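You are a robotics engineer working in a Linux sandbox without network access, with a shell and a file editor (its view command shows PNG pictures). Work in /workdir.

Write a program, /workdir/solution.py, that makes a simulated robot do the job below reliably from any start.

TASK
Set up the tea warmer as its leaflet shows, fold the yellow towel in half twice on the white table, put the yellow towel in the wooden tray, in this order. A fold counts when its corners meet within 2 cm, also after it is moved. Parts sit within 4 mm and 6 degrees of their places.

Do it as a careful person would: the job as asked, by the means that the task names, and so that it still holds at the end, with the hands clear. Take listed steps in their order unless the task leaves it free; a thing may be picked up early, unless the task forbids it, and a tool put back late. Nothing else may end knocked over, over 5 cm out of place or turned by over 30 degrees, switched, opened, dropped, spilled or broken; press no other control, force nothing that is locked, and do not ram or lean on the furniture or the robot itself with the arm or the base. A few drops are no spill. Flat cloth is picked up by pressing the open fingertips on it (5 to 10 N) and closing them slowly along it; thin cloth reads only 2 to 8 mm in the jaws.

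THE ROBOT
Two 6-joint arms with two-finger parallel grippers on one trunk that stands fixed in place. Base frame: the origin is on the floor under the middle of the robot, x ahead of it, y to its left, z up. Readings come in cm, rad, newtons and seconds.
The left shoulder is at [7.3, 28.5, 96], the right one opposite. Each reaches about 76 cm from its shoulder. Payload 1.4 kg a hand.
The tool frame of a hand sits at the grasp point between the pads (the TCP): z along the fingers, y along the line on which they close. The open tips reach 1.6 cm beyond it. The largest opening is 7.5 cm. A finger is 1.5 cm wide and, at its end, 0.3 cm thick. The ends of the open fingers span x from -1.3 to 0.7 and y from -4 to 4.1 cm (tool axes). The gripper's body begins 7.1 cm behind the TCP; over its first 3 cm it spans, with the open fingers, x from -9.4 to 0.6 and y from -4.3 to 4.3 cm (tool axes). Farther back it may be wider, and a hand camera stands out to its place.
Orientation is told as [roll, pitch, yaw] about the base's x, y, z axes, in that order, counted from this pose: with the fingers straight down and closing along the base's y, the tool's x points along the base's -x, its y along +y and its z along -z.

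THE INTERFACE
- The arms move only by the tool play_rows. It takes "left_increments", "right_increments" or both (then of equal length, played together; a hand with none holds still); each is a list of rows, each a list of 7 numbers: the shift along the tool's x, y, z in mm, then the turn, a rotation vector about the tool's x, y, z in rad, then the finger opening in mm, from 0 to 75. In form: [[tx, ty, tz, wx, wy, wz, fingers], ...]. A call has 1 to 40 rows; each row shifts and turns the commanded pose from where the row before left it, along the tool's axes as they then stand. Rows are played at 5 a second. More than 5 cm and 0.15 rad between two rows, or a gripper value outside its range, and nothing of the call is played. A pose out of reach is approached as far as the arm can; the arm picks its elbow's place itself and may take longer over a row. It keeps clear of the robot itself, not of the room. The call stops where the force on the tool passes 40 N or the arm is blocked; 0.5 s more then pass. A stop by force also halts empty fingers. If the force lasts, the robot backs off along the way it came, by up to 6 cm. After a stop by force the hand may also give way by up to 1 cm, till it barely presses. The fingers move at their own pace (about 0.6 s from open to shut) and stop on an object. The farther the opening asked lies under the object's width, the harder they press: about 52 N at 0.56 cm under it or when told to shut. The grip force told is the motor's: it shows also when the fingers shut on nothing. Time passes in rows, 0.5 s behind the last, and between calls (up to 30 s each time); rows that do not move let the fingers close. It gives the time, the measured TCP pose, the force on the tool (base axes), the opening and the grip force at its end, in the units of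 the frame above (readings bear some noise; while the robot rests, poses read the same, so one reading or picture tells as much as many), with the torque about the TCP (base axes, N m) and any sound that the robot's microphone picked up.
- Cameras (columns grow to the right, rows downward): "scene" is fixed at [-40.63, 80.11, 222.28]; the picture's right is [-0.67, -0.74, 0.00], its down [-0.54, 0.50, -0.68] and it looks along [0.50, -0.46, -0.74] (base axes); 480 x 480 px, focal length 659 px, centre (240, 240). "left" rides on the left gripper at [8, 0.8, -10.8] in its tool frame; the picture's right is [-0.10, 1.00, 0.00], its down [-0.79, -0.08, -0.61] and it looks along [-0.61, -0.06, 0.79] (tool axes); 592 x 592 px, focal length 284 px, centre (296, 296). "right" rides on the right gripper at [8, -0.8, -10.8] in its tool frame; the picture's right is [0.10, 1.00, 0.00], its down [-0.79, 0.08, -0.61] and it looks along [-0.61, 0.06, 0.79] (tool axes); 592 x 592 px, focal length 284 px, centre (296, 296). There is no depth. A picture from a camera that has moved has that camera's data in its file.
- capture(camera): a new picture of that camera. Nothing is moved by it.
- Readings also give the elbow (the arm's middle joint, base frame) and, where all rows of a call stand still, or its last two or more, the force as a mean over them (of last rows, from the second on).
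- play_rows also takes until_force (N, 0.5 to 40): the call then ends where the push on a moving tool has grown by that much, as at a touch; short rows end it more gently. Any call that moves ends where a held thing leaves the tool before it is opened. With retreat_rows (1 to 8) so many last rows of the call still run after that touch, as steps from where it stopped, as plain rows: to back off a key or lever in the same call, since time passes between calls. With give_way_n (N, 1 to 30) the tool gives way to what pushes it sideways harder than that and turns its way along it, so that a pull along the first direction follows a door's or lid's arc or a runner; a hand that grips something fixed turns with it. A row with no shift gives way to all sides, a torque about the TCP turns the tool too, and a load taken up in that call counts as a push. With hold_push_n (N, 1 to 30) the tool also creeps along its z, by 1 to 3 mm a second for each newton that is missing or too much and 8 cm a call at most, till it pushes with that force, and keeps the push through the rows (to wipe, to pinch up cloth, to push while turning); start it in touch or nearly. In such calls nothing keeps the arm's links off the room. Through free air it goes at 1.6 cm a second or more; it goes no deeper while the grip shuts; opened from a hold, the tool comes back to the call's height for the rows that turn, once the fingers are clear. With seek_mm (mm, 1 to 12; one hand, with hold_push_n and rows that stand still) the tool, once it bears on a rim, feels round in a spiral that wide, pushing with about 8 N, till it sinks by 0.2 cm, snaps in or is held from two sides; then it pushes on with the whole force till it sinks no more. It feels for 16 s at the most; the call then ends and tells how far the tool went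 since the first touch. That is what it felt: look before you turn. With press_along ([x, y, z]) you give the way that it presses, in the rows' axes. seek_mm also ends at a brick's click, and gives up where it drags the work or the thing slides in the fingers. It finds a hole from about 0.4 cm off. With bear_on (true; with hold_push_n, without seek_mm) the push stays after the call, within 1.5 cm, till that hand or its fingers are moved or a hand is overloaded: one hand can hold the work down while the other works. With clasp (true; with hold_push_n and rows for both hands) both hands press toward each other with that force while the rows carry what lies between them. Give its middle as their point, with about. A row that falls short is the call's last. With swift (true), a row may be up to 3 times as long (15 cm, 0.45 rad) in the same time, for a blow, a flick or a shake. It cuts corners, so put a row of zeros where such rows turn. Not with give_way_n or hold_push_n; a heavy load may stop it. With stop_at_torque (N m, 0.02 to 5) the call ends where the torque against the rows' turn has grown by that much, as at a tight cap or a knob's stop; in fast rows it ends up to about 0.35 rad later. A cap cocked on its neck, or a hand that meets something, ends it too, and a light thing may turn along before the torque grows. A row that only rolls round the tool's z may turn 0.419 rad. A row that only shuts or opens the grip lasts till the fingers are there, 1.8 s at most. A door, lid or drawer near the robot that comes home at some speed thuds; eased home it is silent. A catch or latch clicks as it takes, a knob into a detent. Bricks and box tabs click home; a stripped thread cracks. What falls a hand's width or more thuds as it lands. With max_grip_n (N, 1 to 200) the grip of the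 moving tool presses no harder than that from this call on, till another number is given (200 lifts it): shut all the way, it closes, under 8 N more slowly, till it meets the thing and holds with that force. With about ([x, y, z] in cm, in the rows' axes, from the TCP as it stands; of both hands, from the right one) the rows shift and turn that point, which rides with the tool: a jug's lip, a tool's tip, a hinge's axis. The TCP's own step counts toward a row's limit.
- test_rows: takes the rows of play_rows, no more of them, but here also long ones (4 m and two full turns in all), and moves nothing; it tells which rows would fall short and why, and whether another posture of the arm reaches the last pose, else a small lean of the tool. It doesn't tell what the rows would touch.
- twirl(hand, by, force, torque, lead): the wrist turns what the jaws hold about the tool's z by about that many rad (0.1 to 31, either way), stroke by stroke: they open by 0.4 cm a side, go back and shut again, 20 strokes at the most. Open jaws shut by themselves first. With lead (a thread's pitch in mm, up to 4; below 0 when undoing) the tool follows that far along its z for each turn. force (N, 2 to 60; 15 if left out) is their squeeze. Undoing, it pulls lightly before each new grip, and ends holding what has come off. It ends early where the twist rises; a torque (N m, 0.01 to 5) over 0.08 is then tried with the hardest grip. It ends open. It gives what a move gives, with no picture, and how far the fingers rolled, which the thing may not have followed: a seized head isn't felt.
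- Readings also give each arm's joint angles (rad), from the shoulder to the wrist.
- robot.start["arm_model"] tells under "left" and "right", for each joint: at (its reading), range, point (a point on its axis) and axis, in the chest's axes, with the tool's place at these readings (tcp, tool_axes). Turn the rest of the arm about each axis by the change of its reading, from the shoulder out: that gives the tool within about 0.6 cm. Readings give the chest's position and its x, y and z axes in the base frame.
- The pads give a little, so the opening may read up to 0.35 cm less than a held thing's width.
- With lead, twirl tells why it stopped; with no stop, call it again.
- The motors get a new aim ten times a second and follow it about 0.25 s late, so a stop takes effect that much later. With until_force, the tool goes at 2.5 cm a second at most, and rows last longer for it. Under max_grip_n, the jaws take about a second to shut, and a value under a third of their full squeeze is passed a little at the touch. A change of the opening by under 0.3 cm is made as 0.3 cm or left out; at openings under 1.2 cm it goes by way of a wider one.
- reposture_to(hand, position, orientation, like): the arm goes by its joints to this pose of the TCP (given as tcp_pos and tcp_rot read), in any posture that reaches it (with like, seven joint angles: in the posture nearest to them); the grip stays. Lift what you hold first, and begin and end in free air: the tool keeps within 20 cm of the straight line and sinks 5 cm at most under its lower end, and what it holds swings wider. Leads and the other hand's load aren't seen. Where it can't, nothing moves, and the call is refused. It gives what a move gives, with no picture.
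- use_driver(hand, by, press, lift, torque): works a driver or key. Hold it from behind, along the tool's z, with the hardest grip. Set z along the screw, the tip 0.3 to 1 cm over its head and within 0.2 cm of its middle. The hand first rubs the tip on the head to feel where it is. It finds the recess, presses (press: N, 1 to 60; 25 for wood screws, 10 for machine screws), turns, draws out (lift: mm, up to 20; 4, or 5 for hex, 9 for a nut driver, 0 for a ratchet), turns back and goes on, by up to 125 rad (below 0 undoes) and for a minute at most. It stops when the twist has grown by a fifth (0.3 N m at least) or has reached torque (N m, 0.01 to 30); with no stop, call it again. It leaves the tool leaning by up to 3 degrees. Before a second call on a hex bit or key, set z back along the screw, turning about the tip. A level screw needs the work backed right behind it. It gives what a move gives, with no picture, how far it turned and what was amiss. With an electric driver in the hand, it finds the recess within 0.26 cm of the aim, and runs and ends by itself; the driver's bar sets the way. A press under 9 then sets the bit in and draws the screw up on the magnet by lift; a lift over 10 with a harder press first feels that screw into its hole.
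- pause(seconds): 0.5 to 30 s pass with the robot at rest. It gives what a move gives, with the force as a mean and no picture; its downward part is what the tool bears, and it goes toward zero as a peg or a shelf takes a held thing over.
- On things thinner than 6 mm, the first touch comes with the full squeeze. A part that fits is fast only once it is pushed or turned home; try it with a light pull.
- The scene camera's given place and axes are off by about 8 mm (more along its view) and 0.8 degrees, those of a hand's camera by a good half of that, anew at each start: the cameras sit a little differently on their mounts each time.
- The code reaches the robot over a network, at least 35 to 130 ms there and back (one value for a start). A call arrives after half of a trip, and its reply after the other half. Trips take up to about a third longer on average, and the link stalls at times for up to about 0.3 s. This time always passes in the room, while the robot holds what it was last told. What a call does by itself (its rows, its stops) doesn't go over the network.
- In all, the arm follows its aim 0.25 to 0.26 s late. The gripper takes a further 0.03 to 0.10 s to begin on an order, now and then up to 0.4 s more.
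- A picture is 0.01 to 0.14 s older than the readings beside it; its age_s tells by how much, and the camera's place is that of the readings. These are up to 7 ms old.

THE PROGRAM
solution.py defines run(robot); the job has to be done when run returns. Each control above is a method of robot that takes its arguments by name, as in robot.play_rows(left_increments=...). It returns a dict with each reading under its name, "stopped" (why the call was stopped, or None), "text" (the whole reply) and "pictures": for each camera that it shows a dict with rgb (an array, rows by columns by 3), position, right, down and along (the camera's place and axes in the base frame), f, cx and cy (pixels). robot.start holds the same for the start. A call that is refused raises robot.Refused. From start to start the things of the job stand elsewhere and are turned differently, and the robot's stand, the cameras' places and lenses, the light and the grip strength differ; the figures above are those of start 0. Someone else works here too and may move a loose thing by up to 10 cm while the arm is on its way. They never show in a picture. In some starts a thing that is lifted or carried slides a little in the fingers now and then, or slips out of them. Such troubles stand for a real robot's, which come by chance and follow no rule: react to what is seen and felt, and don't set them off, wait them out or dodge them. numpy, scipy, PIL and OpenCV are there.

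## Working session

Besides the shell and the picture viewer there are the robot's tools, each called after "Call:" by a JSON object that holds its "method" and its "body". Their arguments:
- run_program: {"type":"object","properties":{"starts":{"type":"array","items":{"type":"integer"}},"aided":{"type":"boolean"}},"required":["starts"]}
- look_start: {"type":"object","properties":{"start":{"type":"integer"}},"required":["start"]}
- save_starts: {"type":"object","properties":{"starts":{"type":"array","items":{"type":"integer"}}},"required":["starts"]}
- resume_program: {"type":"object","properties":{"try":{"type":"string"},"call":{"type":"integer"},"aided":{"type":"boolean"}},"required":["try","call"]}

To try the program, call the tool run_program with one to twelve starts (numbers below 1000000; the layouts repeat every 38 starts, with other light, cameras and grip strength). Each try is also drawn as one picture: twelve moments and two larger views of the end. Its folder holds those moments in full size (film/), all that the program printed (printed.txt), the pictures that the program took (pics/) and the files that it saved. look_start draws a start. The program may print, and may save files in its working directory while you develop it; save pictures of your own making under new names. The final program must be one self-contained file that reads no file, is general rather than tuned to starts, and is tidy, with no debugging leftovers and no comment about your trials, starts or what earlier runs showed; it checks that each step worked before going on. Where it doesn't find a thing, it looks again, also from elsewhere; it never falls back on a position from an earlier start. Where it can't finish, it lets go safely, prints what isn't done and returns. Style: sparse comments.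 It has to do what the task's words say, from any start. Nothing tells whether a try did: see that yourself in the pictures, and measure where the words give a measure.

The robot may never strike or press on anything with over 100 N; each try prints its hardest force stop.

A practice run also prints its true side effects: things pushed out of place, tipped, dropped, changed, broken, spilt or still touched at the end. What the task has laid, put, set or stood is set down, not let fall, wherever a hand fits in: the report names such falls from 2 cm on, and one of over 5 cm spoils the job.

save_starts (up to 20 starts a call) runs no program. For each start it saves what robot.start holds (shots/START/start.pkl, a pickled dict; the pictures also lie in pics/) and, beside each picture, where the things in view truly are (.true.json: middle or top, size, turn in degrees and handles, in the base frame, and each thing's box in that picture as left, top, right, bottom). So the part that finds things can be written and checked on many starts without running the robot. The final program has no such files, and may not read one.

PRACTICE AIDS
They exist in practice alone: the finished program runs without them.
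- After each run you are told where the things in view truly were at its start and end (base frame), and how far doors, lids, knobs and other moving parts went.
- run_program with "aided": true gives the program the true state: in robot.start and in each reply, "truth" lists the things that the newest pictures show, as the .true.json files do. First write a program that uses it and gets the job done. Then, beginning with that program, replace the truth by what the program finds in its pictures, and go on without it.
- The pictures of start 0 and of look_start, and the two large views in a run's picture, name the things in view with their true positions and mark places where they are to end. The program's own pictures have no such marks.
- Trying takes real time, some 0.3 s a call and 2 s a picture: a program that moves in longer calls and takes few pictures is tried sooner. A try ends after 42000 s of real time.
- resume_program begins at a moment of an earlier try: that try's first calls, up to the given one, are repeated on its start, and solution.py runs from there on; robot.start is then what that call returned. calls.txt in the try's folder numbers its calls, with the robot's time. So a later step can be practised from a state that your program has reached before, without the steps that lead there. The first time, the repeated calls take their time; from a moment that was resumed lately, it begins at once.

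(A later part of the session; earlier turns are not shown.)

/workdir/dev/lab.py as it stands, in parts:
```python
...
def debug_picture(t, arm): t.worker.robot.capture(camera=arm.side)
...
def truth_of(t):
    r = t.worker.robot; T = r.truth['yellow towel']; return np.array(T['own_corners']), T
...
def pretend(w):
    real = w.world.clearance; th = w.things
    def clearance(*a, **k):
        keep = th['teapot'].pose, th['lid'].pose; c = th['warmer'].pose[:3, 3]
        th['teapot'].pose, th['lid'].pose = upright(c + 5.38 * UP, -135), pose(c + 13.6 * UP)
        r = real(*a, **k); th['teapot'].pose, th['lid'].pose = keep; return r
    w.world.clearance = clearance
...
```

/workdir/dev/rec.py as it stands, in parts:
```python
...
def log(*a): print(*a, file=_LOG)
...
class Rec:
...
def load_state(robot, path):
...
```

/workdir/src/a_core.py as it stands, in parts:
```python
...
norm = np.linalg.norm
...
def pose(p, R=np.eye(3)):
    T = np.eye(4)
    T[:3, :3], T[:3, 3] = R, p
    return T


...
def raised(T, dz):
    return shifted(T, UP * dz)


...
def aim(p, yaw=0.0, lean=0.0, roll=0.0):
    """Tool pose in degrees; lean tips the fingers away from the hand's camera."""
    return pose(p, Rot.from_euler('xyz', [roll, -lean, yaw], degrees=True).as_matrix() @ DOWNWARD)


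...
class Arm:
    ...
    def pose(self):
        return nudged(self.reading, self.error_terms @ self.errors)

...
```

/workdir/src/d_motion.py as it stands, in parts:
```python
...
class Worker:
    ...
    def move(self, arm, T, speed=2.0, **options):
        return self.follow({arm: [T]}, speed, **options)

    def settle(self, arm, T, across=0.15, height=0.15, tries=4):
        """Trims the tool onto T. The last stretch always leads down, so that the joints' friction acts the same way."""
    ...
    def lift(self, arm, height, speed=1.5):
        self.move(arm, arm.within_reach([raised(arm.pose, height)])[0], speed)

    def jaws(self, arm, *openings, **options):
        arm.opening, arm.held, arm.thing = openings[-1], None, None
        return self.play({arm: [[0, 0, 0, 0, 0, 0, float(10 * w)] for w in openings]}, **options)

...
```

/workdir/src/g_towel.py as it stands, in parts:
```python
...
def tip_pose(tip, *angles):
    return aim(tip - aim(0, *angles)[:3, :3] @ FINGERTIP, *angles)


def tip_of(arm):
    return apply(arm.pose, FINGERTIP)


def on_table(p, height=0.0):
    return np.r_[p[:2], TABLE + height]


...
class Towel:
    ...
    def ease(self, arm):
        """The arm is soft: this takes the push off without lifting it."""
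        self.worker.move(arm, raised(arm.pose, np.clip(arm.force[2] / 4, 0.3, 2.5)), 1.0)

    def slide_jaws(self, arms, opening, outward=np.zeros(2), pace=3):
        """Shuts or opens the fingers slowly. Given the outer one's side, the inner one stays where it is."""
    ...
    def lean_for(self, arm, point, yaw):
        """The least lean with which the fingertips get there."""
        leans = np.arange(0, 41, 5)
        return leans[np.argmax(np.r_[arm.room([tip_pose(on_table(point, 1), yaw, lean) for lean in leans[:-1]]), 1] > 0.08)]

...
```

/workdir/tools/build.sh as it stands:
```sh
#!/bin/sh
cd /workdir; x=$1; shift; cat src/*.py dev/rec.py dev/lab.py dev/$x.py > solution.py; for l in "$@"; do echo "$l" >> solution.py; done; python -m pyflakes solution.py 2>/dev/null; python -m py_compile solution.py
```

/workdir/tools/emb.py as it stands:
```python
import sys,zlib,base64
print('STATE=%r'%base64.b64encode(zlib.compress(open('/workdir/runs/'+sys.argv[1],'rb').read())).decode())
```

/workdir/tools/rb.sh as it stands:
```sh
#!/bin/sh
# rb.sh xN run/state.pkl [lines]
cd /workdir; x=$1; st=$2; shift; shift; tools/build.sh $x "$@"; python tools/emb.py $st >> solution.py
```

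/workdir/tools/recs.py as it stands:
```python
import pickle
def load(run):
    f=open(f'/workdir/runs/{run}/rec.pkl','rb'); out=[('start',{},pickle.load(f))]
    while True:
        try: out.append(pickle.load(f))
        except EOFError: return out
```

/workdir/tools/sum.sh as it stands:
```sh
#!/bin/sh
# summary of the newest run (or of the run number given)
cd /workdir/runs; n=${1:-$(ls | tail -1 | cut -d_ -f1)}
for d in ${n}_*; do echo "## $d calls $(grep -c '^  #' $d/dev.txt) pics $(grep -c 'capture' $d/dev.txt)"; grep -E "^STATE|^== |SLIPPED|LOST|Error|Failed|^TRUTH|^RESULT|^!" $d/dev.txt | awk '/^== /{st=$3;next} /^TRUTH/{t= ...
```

```bash
cd /workdir && grep -n "capture\|^RESULT\|^STATE" runs/033_start2/dev.txt | cut -c1-150 | sed -n 10,50p; cat dev/g4.py
```

```text
52:  #21 capture {'camera': 'left'} 0.6s
56:  #23 capture {'camera': 'left'} 0.5s
60:  #25 capture {'camera': 'left'} 0.5s
64:  #27 capture {'camera': 'left'} 0.5s
67:STATE state.pkl call 27
68:RESULT variant ({}, {})
69:RESULT plan 6.5 dict_values([10, 10])
75:RESULT press left 31 [ 0.2 -0.2  0. ] [-0.1 -0.   0.1] 2.4
81:  #36 capture {'camera': 'left'} 0.6s
85:  #38 capture {'camera': 'left'} 0.5s
89:  #40 capture {'camera': 'left'} 0.5s
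93:  #42 capture {'camera': 'left'} 0.5s
98:  #44 capture {'camera': 'left'} 0.7s
100:RESULT centred left 1.9600000000000055 -2.359999999999999
105:RESULT press left 48 [0.  0.  0.1] [-0.2 -0.4  0.1] 5.5
108:  #50 capture {'camera': 'right'} 0.9s
110:RESULT centred right 1.7500000000000047 -2.3499999999999988
114:RESULT press right 53 [ 0.   0.1 -0.1] [ 0.2 -0.1 -0.1] 4.3
116:  #54 capture {'camera': 'left'} 0.8s
119:  #56 capture {'camera': 'left'} 1.4s
120:  #57 capture {'camera': 'right'} 1.1s
121:RESULT gathered 0.19 0.19 [ 2.4  0.4  1.1  0.4 -2.5 -0.5 -1.4 -0.3]
126:  #60 capture {'camera': 'left'} 1.2s
127:  #61 capture {'camera': 'right'} 1.2s
128:RESULT hang 61 [54.2  2.8 14.1] [0.19, 0.19]  [ -2.5  19.1   0.3  -3.9 -16.8   0.2   1.9 -14.5   1.2  -2.   15.8   0.7]
131:  #63 capture {'camera': 'left'} 1.0s
132:  #64 capture {'camera': 'right'} 0.9s
133:RESULT hang 64 [38.6  2.9  1.4] [0.19, 0.19]  [ 11.   19.5   0.1   7.9 -15.6   0.1  11.3 -18.    0.1  11.4  16.8   0.3]
142:  #69 capture {'camera': 'left'} 0.5s
145:RESULT fold1 # 69 0-3 [-0.4  2.7 -0.2] 1-2 [-3.3  2.4  0. ] top 76.3 open 0.52
146:STATE state1.pkl call 69
149:  #71 capture {'camera': 'left'} 0.6s
151:RESULT centred left 0.12000000000000323 0.1500000000000032
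155:RESULT press left 74 [ 0.1 -0.   0.1] [ 0.1 -0.2 -0.1] 4.0
156:  #75 capture {'camera': 'left'} 1.0s
158:  #77 capture {'camera': 'left'} 1.2s
159:RESULT gathered 1.11 4.2 [-1.  -1.9 -0.4  1.5 -0.6  2.  -0.8 -2.7]
161:  #79 capture {'camera': 'left'} 1.1s
162:RESULT spread 3.02 4.0 [-1.  -1.2 -0.3  0.7 -0.4  1.1 -0.7 -2. ]
166:  #83 capture {'camera': 'left'} 1.1s
167:RESULT gripped 0.27 0.4 [-1.  -1.4 -0.6  1.4 -0.7  2.  -0.7 -2.4]
exec(open('/workdir/tools/dv.py').read())
import pickle
class R: pass
r=R(); r.start=pickle.load(open('/workdir/shots/2/start.pkl','rb'))
w=Worker(r); th=w.things
for tx,ty in [(41.5,-7.1),(41.5,7.9),(46.5,-7.1),(46.5,7.9),(51.5,-7.1),(51.5,2.9),(51.5,12.9),(56.5,-7.1),(56.5,-2.1),(56.5,12.9)]:
    c=np.array([tx+2.5,ty-27.4,74.]); th['warmer'].pose=pose(c)
    th['teapot'].pose, th['lid'].pose = upright(c + 5.38 * UP, -135), pose(c + 13.6 * UP)
    out=[]
    for arm,inset in ((w.left,4),(w.left,6),(w.right,5),(w.right,7)):
        s=''
        for lean in (0,10,20,30):
            for pull in range(0,15):
                p=np.array([tx-pull,ty+arm.sign*(18.1-inset)])
                P=[tip_pose(on_table(p,h),-90*arm.sign,lean) for h in (0,4)]
                if arm.room(P).min()>.05 and w.world.clearance(P,6).min()>1.2: break
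            s+=f'{pull:3d}'
        out.append(f'{arm.side[0]}{inset}:{s}')
    print(tx,ty,'  '.join(out))
```

```bash
cd /workdir && python tools/pm.py 4 400 full 033_start2:p27,p36,p44,p50,54,57,60,61,63,64,69,p69
```

```text
(no output)
```

View /workdir/view/m.png

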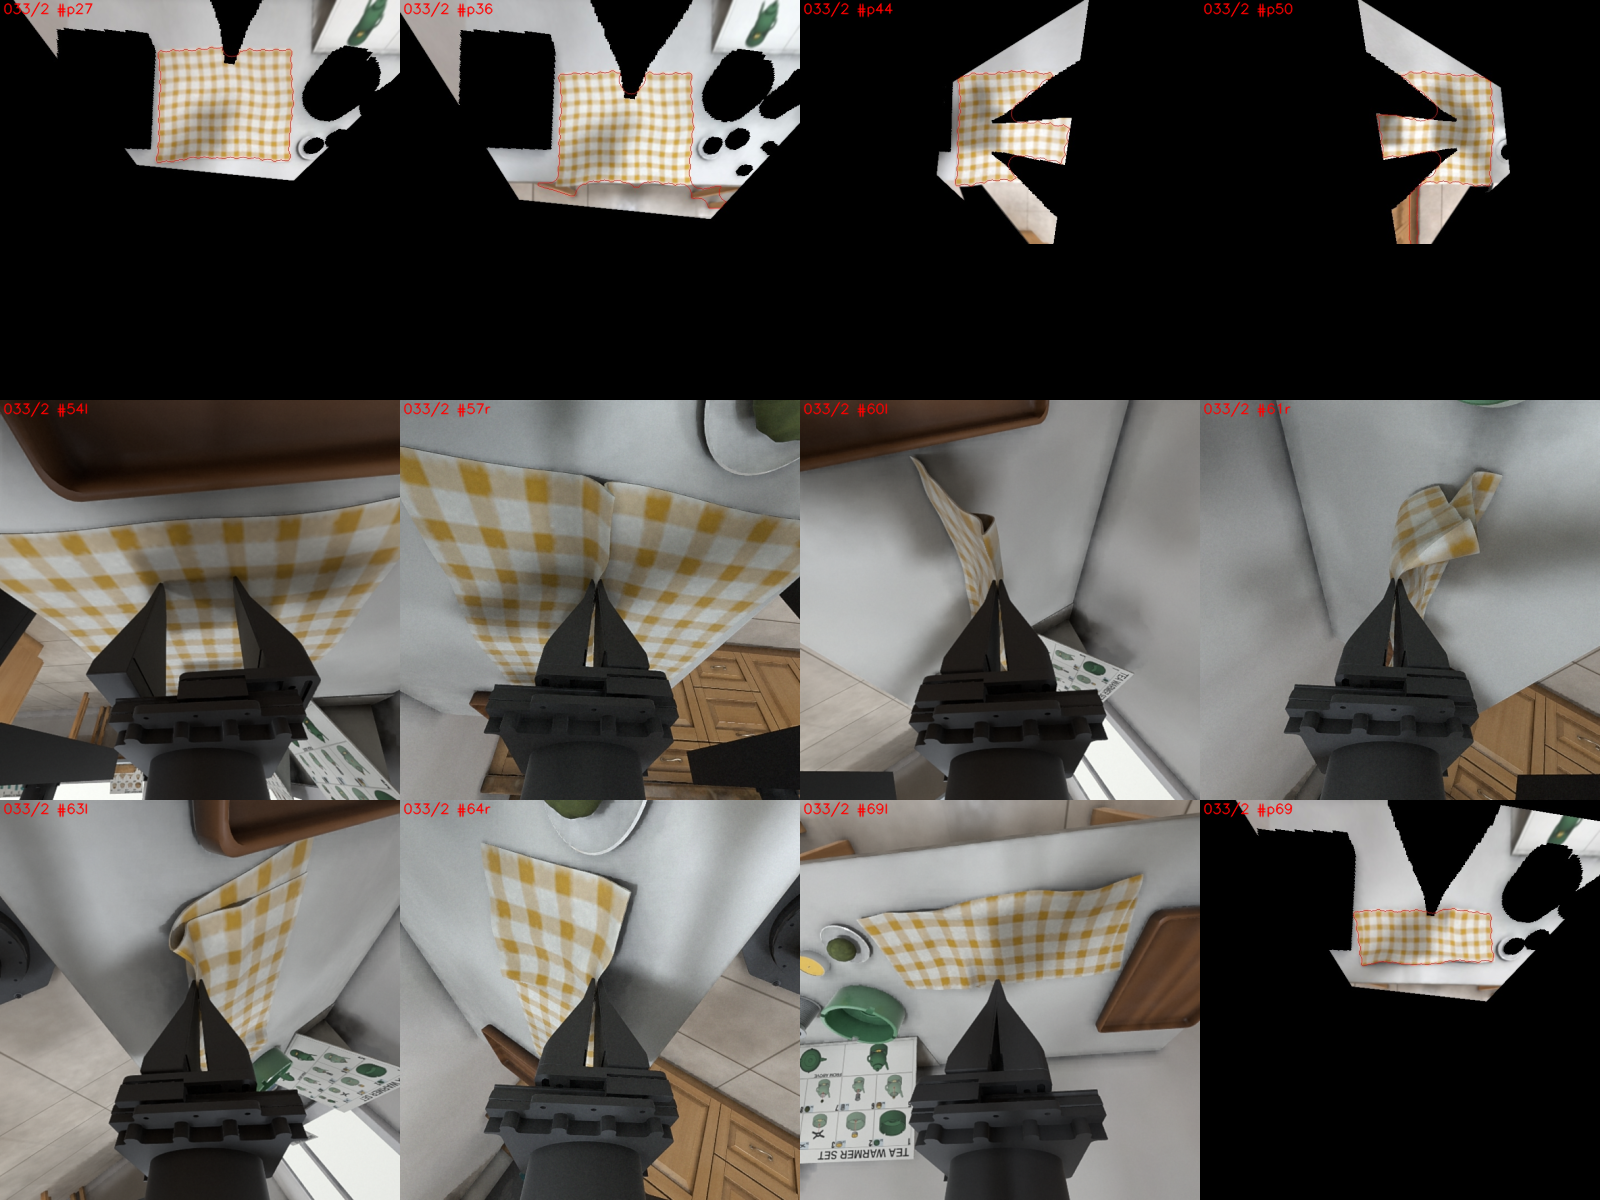

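```bash
cd /workdir && cp src/g_towel.py dev/g_towel_035.txt && cat > dev/x14.py <<'E'
def now(t, arm):
    debug_picture(t, arm); return truth_of(t)[0][:, :2]
def cycle(t, arm, p, yaw, roll, force, opening=7.5, to=4.5, **opt):
    w = t.worker; arm.opening = opening
    at = tip_pose(on_table(p, .15), yaw, t.lean_for(arm, p, yaw), roll)
    w.move(arm, raised(at, 2.2), 2.5); w.settle(arm, raised(at, 0.9), 0.15, 0.4, 3)
    w.jaws(arm, *[opening] * 10, hold_push_n=force, press_along=(-arm.pose[2, :3]).tolist(), **opt)
    y = aim(0, yaw)[:2, 1]; C0 = now(t, arm); p0 = tip_of(arm); r0 = np.degrees(arm.pose[2, 1]); F = arm.force[2]
    t.slide_jaws([arm], to); C1 = now(t, arm); d = (C1 - C0) @ y; side = (C0 - C0.mean(0)) @ y > 0
    near = norm(C0 - p, axis=1); k = [np.where(s)[0][np.argmin(near[s])] for s in (side, ~side)]
    log('RESULT', w.robot.n, 'yaw', yaw, 'roll', roll, 'F', force, opt or '', '| got', round(r0, 1), round(np.degrees(arm.pose[2, 1]), 1), F, 'z', round(p0[2] - 74, 2), 'hand', ((tip_of(arm) - p0)[:2] @ y).round(2), '+y', (-d[side]).round(1), '-y', d[~side].round(1))
    t.slide_jaws([arm], opening, pace=2); t.ease(arm); w.lift(arm, 2)
def run(robot):
    robot = Rec(robot)
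    try:
        w = load_state(robot, STATE); pretend(w); t = Towel(w); C = t.corners = w.corners; L = w.left; m = C.mean(0)
        exec(V)
    except Exception:
        log(traceback.format_exc()); print(traceback.format_exc()[-100:])
E
tools/rb.sh x14 runs/033_start2/state.pkl "V='''
for yaw,p in ((0,m-[4,0]),(-90,m+[-2,9])):
    t.hover(L,p,5,yaw,7.5); t.see(L)
    for F,opt in ((10,{}),(20,{}),(12,dict(give_way_n=3))):
        for r in (0,1.5,-1.5,3,-3): cycle(t,L,p,yaw,r,F,**opt)
'''"; head -3 runs/033_start2/calls.txt
```

```text
1 0.2 s capture
2 3.1 s play_rows
3 5.5 s play_rowsTraceback (most recent call last):
  File "/workdir/tools/emb.py", line 2, in <module>
    print('STATE=%r'%base64.b64encode(zlib.compress(open('/workdir/runs/'+sys.argv[1],'rb').read())).decode())
                                                    ~~~~^^^^^^^^^^^^^^^^^^^^^^^^^^^^^^^^^^^
FileNotFoundError: [Errno 2] No such file or directory: '/workdir/runs/runs/033_start2/state.pkl'
```

Call:
{"method": "resume_program", "body": {"try": "033_start2", "call": 27, "aided": true}}

```text
start 2: the program ran to its end; ended at 52 s after 0 calls; force stops 0; side effects: none; picture: runs/036_start2/film.png
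truly, at the start (base frame, cm): green tea warmer middle [54.0, -24.5, 76.5], turned -45.0 degrees; tealight middle [42.3, -26.7, 74.8], turned -85.0 degrees; cross grate middle [37.0, -39.5, 74.6], turned -41.0 degrees; green teapot middle [51.7, -51.4, 78.4], turned -172.0 degrees; ginger piece middle [34.2, -28.8, 74.8], turned -87.0 degrees; steel infuser middle [51.6, -36.6, 77.0], turned -94.0 degrees; blooming tea ball middle [39.9, -19.5, 76.0], turned -99.0 degrees; green teapot lid middle [35.8, -56.7, 75.9], turned -76.0 degrees; yellow towel middle [51.5, 2.9, 74.1], its own corners [[35.4, 21.2, 74.2], [36.6, -15.0, 74.3], [66.7, -14.9, 74.1], [65.5, 21.4, 74.1]], 100% lying open; white table top [56.5, -8.0, 74.0], turned -90.0 degrees; towel tray top [52.9, 33.0, 74.5], turned -1.0 degrees; little dish middle [39.9, -19.5, 74.6], turned -99.0 degrees; gingerbread roof middle [31.5, -80.5, 75.2], turned 0.0 degrees; lower tree half middle [45.5, -76.1, 78.7], turned -90.0 degrees; gingerbread fence middle [40.5, -80.5, 76.9], turned -90.0 degrees; wooden tray middle [52.9, 33.0, 75.2], turned -1.0 degrees
truly, at the end (base frame, cm): green tea warmer middle [54.0, -24.5, 76.5], turned -45.0 degrees; tealight middle [42.3, -26.7, 74.8], turned -85.0 degrees; cross grate middle [37.0, -39.5, 74.6], turned -41.0 degrees; green teapot middle [51.7, -51.4, 78.4], turned -172.0 degrees; ginger piece middle [34.2, -28.8, 74.8], turned -87.0 degrees; steel infuser middle [51.6, -36.6, 77.0], turned -94.0 degrees; blooming tea ball middle [39.9, -19.5, 76.0], turned -99.0 degrees; green teapot lid middle [35.8, -56.7, 75.9], turned -76.0 degrees; yellow towel middle [51.5, 2.9, 74.1], its own corners [[35.4, 21.2, 74.2], [36.6, -15.0, 74.3], [66.7, -14.9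, 74.1], [65.5, 21.4, 74.1]], 100% lying open; white table top [56.5, -8.0, 74.0], turned -90.0 degrees; towel tray top [52.9, 33.0, 74.5], turned -1.0 degrees; little dish middle [39.9, -19.5, 74.6], turned -99.0 degrees; wooden tray middle [52.9, 33.0, 75.2], turned -1.0 degrees
(0)
                          ^^^^^
NameError: name 'STATE' is not defined. Did you mean: 'STARTS'?
```

```bash
cd /workdir && tools/sum.sh
```

```text
## 036_start2 calls 0 pics 0
: NameError: name 'STATE' is not defined. Did you mean: 'STARTS'?
```

```bash
cd /workdir && sed -i "s#open('/workdir/runs/'+sys.argv\[1\]#open('/workdir/runs/'+sys.argv[1].removeprefix('runs/')#" tools/emb.py && python tools/emb.py 033_start2/state.pkl >> solution.py && tail -c 100 solution.py
```

```text
cBE9cOEpyu8u2jvy8zj5iRoPuPL9P+uJfTv71MOP3/fAF7Tr6jWE9D9f98Wfjb6ov2NJeF5Wv+b9/+X//5Dy/z1CnJ/w9RJmjS'
```

Call:
{"method": "resume_program", "body": {"try": "033_start2", "call": 27, "aided": true}}

```text
start 2: the program ran to its end; ended at 532 s after 310 calls; force stops 0; side effects: none; picture: runs/037_start2/film.png
truly, at the start (base frame, cm): green tea warmer middle [54.0, -24.5, 76.5], turned -45.0 degrees; tealight middle [42.3, -26.7, 74.8], turned -85.0 degrees; cross grate middle [37.0, -39.5, 74.6], turned -41.0 degrees; green teapot middle [51.7, -51.4, 78.4], turned -172.0 degrees; ginger piece middle [34.2, -28.8, 74.8], turned -87.0 degrees; steel infuser middle [51.6, -36.6, 77.0], turned -94.0 degrees; blooming tea ball middle [39.9, -19.5, 76.0], turned -99.0 degrees; green teapot lid middle [35.8, -56.7, 75.9], turned -76.0 degrees; yellow towel middle [51.5, 2.9, 74.1], its own corners [[35.4, 21.2, 74.2], [36.6, -15.0, 74.3], [66.7, -14.9, 74.1], [65.5, 21.4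, 74.1]], 100% lying open; white table top [56.5, -8.0, 74.0], turned -90.0 degrees; towel tray top [52.9, 33.0, 74.5], turned -1.0 degrees; little dish middle [39.9, -19.5, 74.6], turned -99.0 degrees; gingerbread roof middle [31.5, -80.5, 75.2], turned 0.0 degrees; lower tree half middle [45.5, -76.1, 78.7], turned -90.0 degrees; gingerbread fence middle [40.5, -80.5, 76.9], turned -90.0 degrees; wooden tray middle [52.9, 33.0, 75.2], turned -1.0 degrees
truly, at the end (base frame, cm): green tea warmer middle [54.0, -24.5, 76.5], turned -45.0 degrees; tealight middle [42.3, -26.7, 74.8], turned -85.0 degrees; cross grate middle [37.0, -39.5, 74.6], turned -41.0 degrees; green teapot middle [51.7, -51.4, 78.4], turned -172.0 degrees; ginger piece middle [34.2, -28.8, 74.8], turned -87.0 degrees; steel infuser middle [51.6, -36.6, 77.0], turned -94.0 degrees; blooming tea ball middle [39.9, -19.5, 76.0], turned -99.0 degrees; green teapot lid middle [35.8, -56.7, 75.9], turned -76.0 degrees; yellow towel middle [51.6, 2.3, 74.4], its own corners [[45.2, 18.4, 74.2], [35.7, -10.1, 74.2], [65.4, -14.5, 74.1], [58.7, 20.1, 74.1]], 76% lying open; white table top [56.5, -8.0, 74.0], turned -90.0 degrees; towel tray top [52.9, 33.0, 74.5], turned -1.0 degrees; wooden tray middle [52.9, 33.0, 75.2], turned -1.0 degrees; little dish middle [39.9, -19.5, 74.6], turned -99.0 degrees
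```

```bash
cd /workdir && tools/sum.sh
```

```text
## 037_start2 calls 310 pics 62
: RESULT 37 yaw 0 roll 0 F 10  | got -0.2 -0.5 7.7 z 0.15 hand -0.09 +y [1.4 0.3] -y [1.7 0.2]
: RESULT 48 yaw 0 roll 1.5 F 10  | got -0.2 -0.2 6.2 z 0.28 hand -0.06 +y [0.8 0.3] -y [1.4 0.3]
: RESULT 59 yaw 0 roll -1.5 F 10  | got -1.7 -1.3 6.9 z 0.17 hand 0.17 +y [0.7 0.2] -y [0. 0.]
: RESULT 70 yaw 0 roll 3 F 10  | got 1.8 0.8 7.5 z 0.37 hand -0.71 +y [ 0.1 -0. ] -y [0.3 0. ]
: RESULT 81 yaw 0 roll -3 F 10  | got -3.4 -2.8 6.8 z 0.24 hand 0.27 +y [0.6 0.3] -y [ 0.  -0.1]
: RESULT 92 yaw 0 roll 0 F 20  | got -0.4 -0.4 11.8 z 0.02 hand -0.29 +y [0.8 0.4] -y [1.  0.1]
: RESULT 103 yaw 0 roll 1.5 F 20  | got -0.1 -0.3 13.7 z 0.11 hand -0.52 +y [0.9 0.5] -y [0.6 0. ]
: RESULT 114 yaw 0 roll -1.5 F 20  | got -1.0 -0.7 14.0 z -0.0 hand 0.19 +y [0.4 0.2] -y [1.1 0.2]
: RESULT 125 yaw 0 roll 3 F 20  | got 1.5 -0.1 12.6 z 0.18 hand -0.88 +y [0.2 0.3] -y [0.5 0. ]
: RESULT 134 yaw 0 roll -3 F 20  | got -3.2 -2.5 12.3 z 0.13 hand 0.44 +y [0.3 0.2] -y [0. 0.]
: RESULT 143 yaw 0 roll 0 F 12 {'give_way_n': 3} | got -0.3 -0.4 9.7 z 0.12 hand 0.0 +y [0.1 0.4] -y [0.8 0.2]
: RESULT 154 yaw 0 roll 1.5 F 12 {'give_way_n': 3} | got -0.3 -0.4 9.1 z 0.15 hand 0.12 +y [0.3 0.3] -y [0.6 0.3]
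: RESULT 165 yaw 0 roll -1.5 F 12 {'give_way_n': 3} | got -1.5 -0.8 6.5 z 0.18 hand 0.36 +y [0.1 0.2] -y [0.4 0.1]
: RESULT 176 yaw 0 roll 3 F 12 {'give_way_n': 3} | got 0.8 0.0 8.4 z 0.26 hand -0.52 +y [0.2 0.4] -y [0.5 0.1]
: RESULT 187 yaw 0 roll -3 F 12 {'give_way_n': 3} | got -2.8 -1.9 8.7 z 0.17 hand 0.19 +y [0.2 0.3] -y [0. 0.]
: RESULT 199 yaw -90 roll 0 F 10  | got 0.1 -0.3 8.0 z 0.1 hand -0.38 +y [-0.   0.4] -y [1.4 0. ]
: RESULT 209 yaw -90 roll 1.5 F 10  | got 1.5 1.0 8.7 z 0.2 hand -0.34 +y [-0. -0.] -y [1.4 0. ]
: RESULT 218 yaw -90 roll -1.5 F 10  | got -0.9 -0.6 6.9 z 0.03 hand 0.09 +y [-0.1  1.3] -y [2.6 0. ]
: RESULT 229 yaw -90 roll 3 F 10  | got 3.7 3.4 9.0 z 0.37 hand -0.2 +y [-0. -0.] -y [2.1 0. ]
: RESULT 238 yaw -90 roll -3 F 10  | got -2.6 -0.8 7.5 z 0.15 hand 0.69 +y [-0.   0.8] -y [2.1 0. ]
: RESULT 248 yaw -90 roll 0 F 20  | got -0.0 -0.4 13.4 z 0.0 hand -0.29 +y [-0.1  1.5] -y [1.8 0. ]
: RESULT 258 yaw -90 roll 1.5 F 20  | got 1.8 1.2 14.0 z 0.15 hand -0.4 +y [-0. -0.] -y [1.7 0. ]
: RESULT 267 yaw -90 roll -1.5 F 20  | got -0.6 -0.6 14.5 z -0.04 hand 0.05 +y [-0.1  1.5] -y [2.9 0. ]
: RESULT 277 yaw -90 roll 3 F 20  | got 3.6 3.3 15.0 z 0.28 hand -0.36 +y [-0.  -0.1] -y [1.4 0. ]
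: RESULT 286 yaw -90 roll -3 F 20  | got -1.0 -0.8 13.5 z -0.04 hand 0.09 +y [-0.   1.5] -y [2.5 0. ]
: RESULT 295 yaw -90 roll 0 F 12 {'give_way_n': 3} | got 0.6 0.1 8.8 z 0.12 hand -0.22 +y [-0.   0.7] -y [1.5 0. ]
: RESULT 305 yaw -90 roll 1.5 F 12 {'give_way_n': 3} | got 1.5 0.8 9.4 z 0.19 hand -0.33 +y [-0.   0.4] -y [1.3 0. ]
: RESULT 314 yaw -90 roll -1.5 F 12 {'give_way_n': 3} | got -0.6 -0.6 7.9 z 0.01 hand 0.02 +y [-0.   1.5] -y [1.8 0. ]
: RESULT 324 yaw -90 roll 3 F 12 {'give_way_n': 3} | got 2.9 2.6 10.4 z 0.23 hand -0.33 +y [-0. -0.] -y [1.3 0. ]
: RESULT 334 yaw -90 roll -3 F 12 {'give_way_n': 3} | got -1.3 -0.7 7.3 z 0.07 hand 0.27 +y [-0.   1.2] -y [1.5 0. ]
```

```bash
cd /workdir && cat tools/dv.py tools/ed.py; grep -n "def clearance" -A32 src/c_vision.py; grep -n "HAND_\|FINGERTIP =" src/*.py | head
```

```text
import sys,os; sys.path.insert(0,'/workdir/tools')
from common import *
import time
def log(*a): print(*a)
for _f in sorted(glob.glob('/workdir/src/*.py')): exec(compile(open(_f).read(),_f,'exec'))
NAMES={'green tea warmer':'warmer','tealight':'tealight','cross grate':'grate','green teapot':'teapot','ginger piece':'ginger','steel infuser':'infuser','blooming tea ball':'ball','green teapot lid':'lid','little dish':'dish'}
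def true_poses(truth):
    out={}
    for t in truth:
        if t['name'] in NAMES:
            n=NAMES[t['name']]; T=pose([*t['centre'][:2],74.42 if n=='ball' else 74.],turn(UP*np.radians(t['yaw'])))
            if n=='teapot': T=T@pose([-.18,0,0])
            out[n]=T
    return out
def shot_truth(s):
    out={}
    for f in glob.glob(f'/workdir/shots/{s}/pics/*.true.json'):
        for t in json.load(open(f))['things']: out[t['name']]=t
    return list(out.values())
def overlay(view,edges=None,s=1,rows=400):
    im=cv2.resize(view.rgb[:rows],None,fx=s,fy=s,interpolation=cv2.INTER_CUBIC)
    for th,E in (edges or view.edges).items():
        T=th.place; u,n,a=image_normals(view,apply(T,E[:,:3]),E[:,3:6]@T[:3,:3].T)
        e,b=edge_offsets(view.image,u,n,E[:,6:],np.full(len(E),3.)); ok=(b>.04)&(abs(e)<.6+1.5*np.hypot(.35,.025*norm(a,axis=1)))
        for q,k in zip(u,ok): cv2.circle(im,(int(q[0]*s),int(q[1]*s)),1,(0,0,255) if k else (255,0,0),-1)
    return im
def sub(path, old, new, count=1):
    path = {'A':'src/a_core.py','B':'src/b_shapes.py','C':'src/c_vision.py','D':'src/d_motion.py','E':'src/e_tea.py','F':'src/f_cloth.py','G':'src/g_towel.py'}.get(path, path)
    s = open(path).read()
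    assert old in s, (path, old)
    open(path, 'w').write(s.replace(old, new, count))
180:    def clearance(self, poses, opening, skip=(), held=None, fingers=COARSE_FINGER):
181-        """For each pose of a hand, how far it and what it holds stay from the parts."""
182-        clouds = [both_fingers(fingers, opening), HAND_BODY] + ([apply(held.pose, held.tree.data[::5])] if held else [])
183-        slack = np.concatenate([np.full(len(cloud), s) for cloud, s in zip(clouds, (0.1, 0.6, 0.2))])
184-        T = np.array(poses)
185-        X = np.vstack(clouds) @ T[:, :3, :3].transpose(0, 2, 1) + T[:, None, :3, 3]
186-        room = np.where(slack > 0.5, X[..., 2] - TABLE - 1, 3.0)
187-        for thing in self.known():
188-            if thing.holder is None and thing not in skip:
189-                Y = apply(inv(thing.pose), X)
190-                near = (Y[..., 2] < thing.height + 3) & (norm(Y[..., :2], axis=2) < thing.radius + 3)
191-                distance = thing.tree.query(Y[near], distance_upper_bound=3.6)[0]
192-                room[near] = np.minimum(room[near], distance - np.broadcast_to(slack, near.shape)[near])
193-        return room.min(1)
194-
195-    def snapshot(self):
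196-        return self.cov.copy(), [arm.errors.copy() for arm in self.arms], [thing.pose for thing in self.things.values()]
197-
198-    def restore(self, snapshot):
199-        self.cov = snapshot[0].copy()
200-        for arm, errors in zip(self.arms, snapshot[1]):
201-            arm.errors = errors.copy()
202-        for thing, T in zip(self.things.values(), snapshot[2]):
203-            thing.pose = T
204-
205-    def correct(self, x):
206-        for arm in self.arms:
207-            arm.errors = arm.errors + x[self.slots[arm]]
208-        for thing in self.known():
209-            thing.pose = nudged(thing.pose, x[self.slots[thing]])
210-
211-    def rendering(self, view, arm, things):
212-        view.pose = arm.pose @ arm.mount
src/b_shapes.py:176:HAND_BODY = np.vstack([block((-9.4, -4.6, -10.5), (0.6, 4.6, -7.1), 1.2), block((0.6, -2.6, -14.5), (10.6, 2.6, -9.0), 1.2)])
src/c_vision.py:182:        clouds = [both_fingers(fingers, opening), HAND_BODY] + ([apply(held.pose, held.tree.data[::5])] if held else [])
src/e_tea.py:21:FINGERTIP = np.array([0.65, 0.0, 1.57])
```

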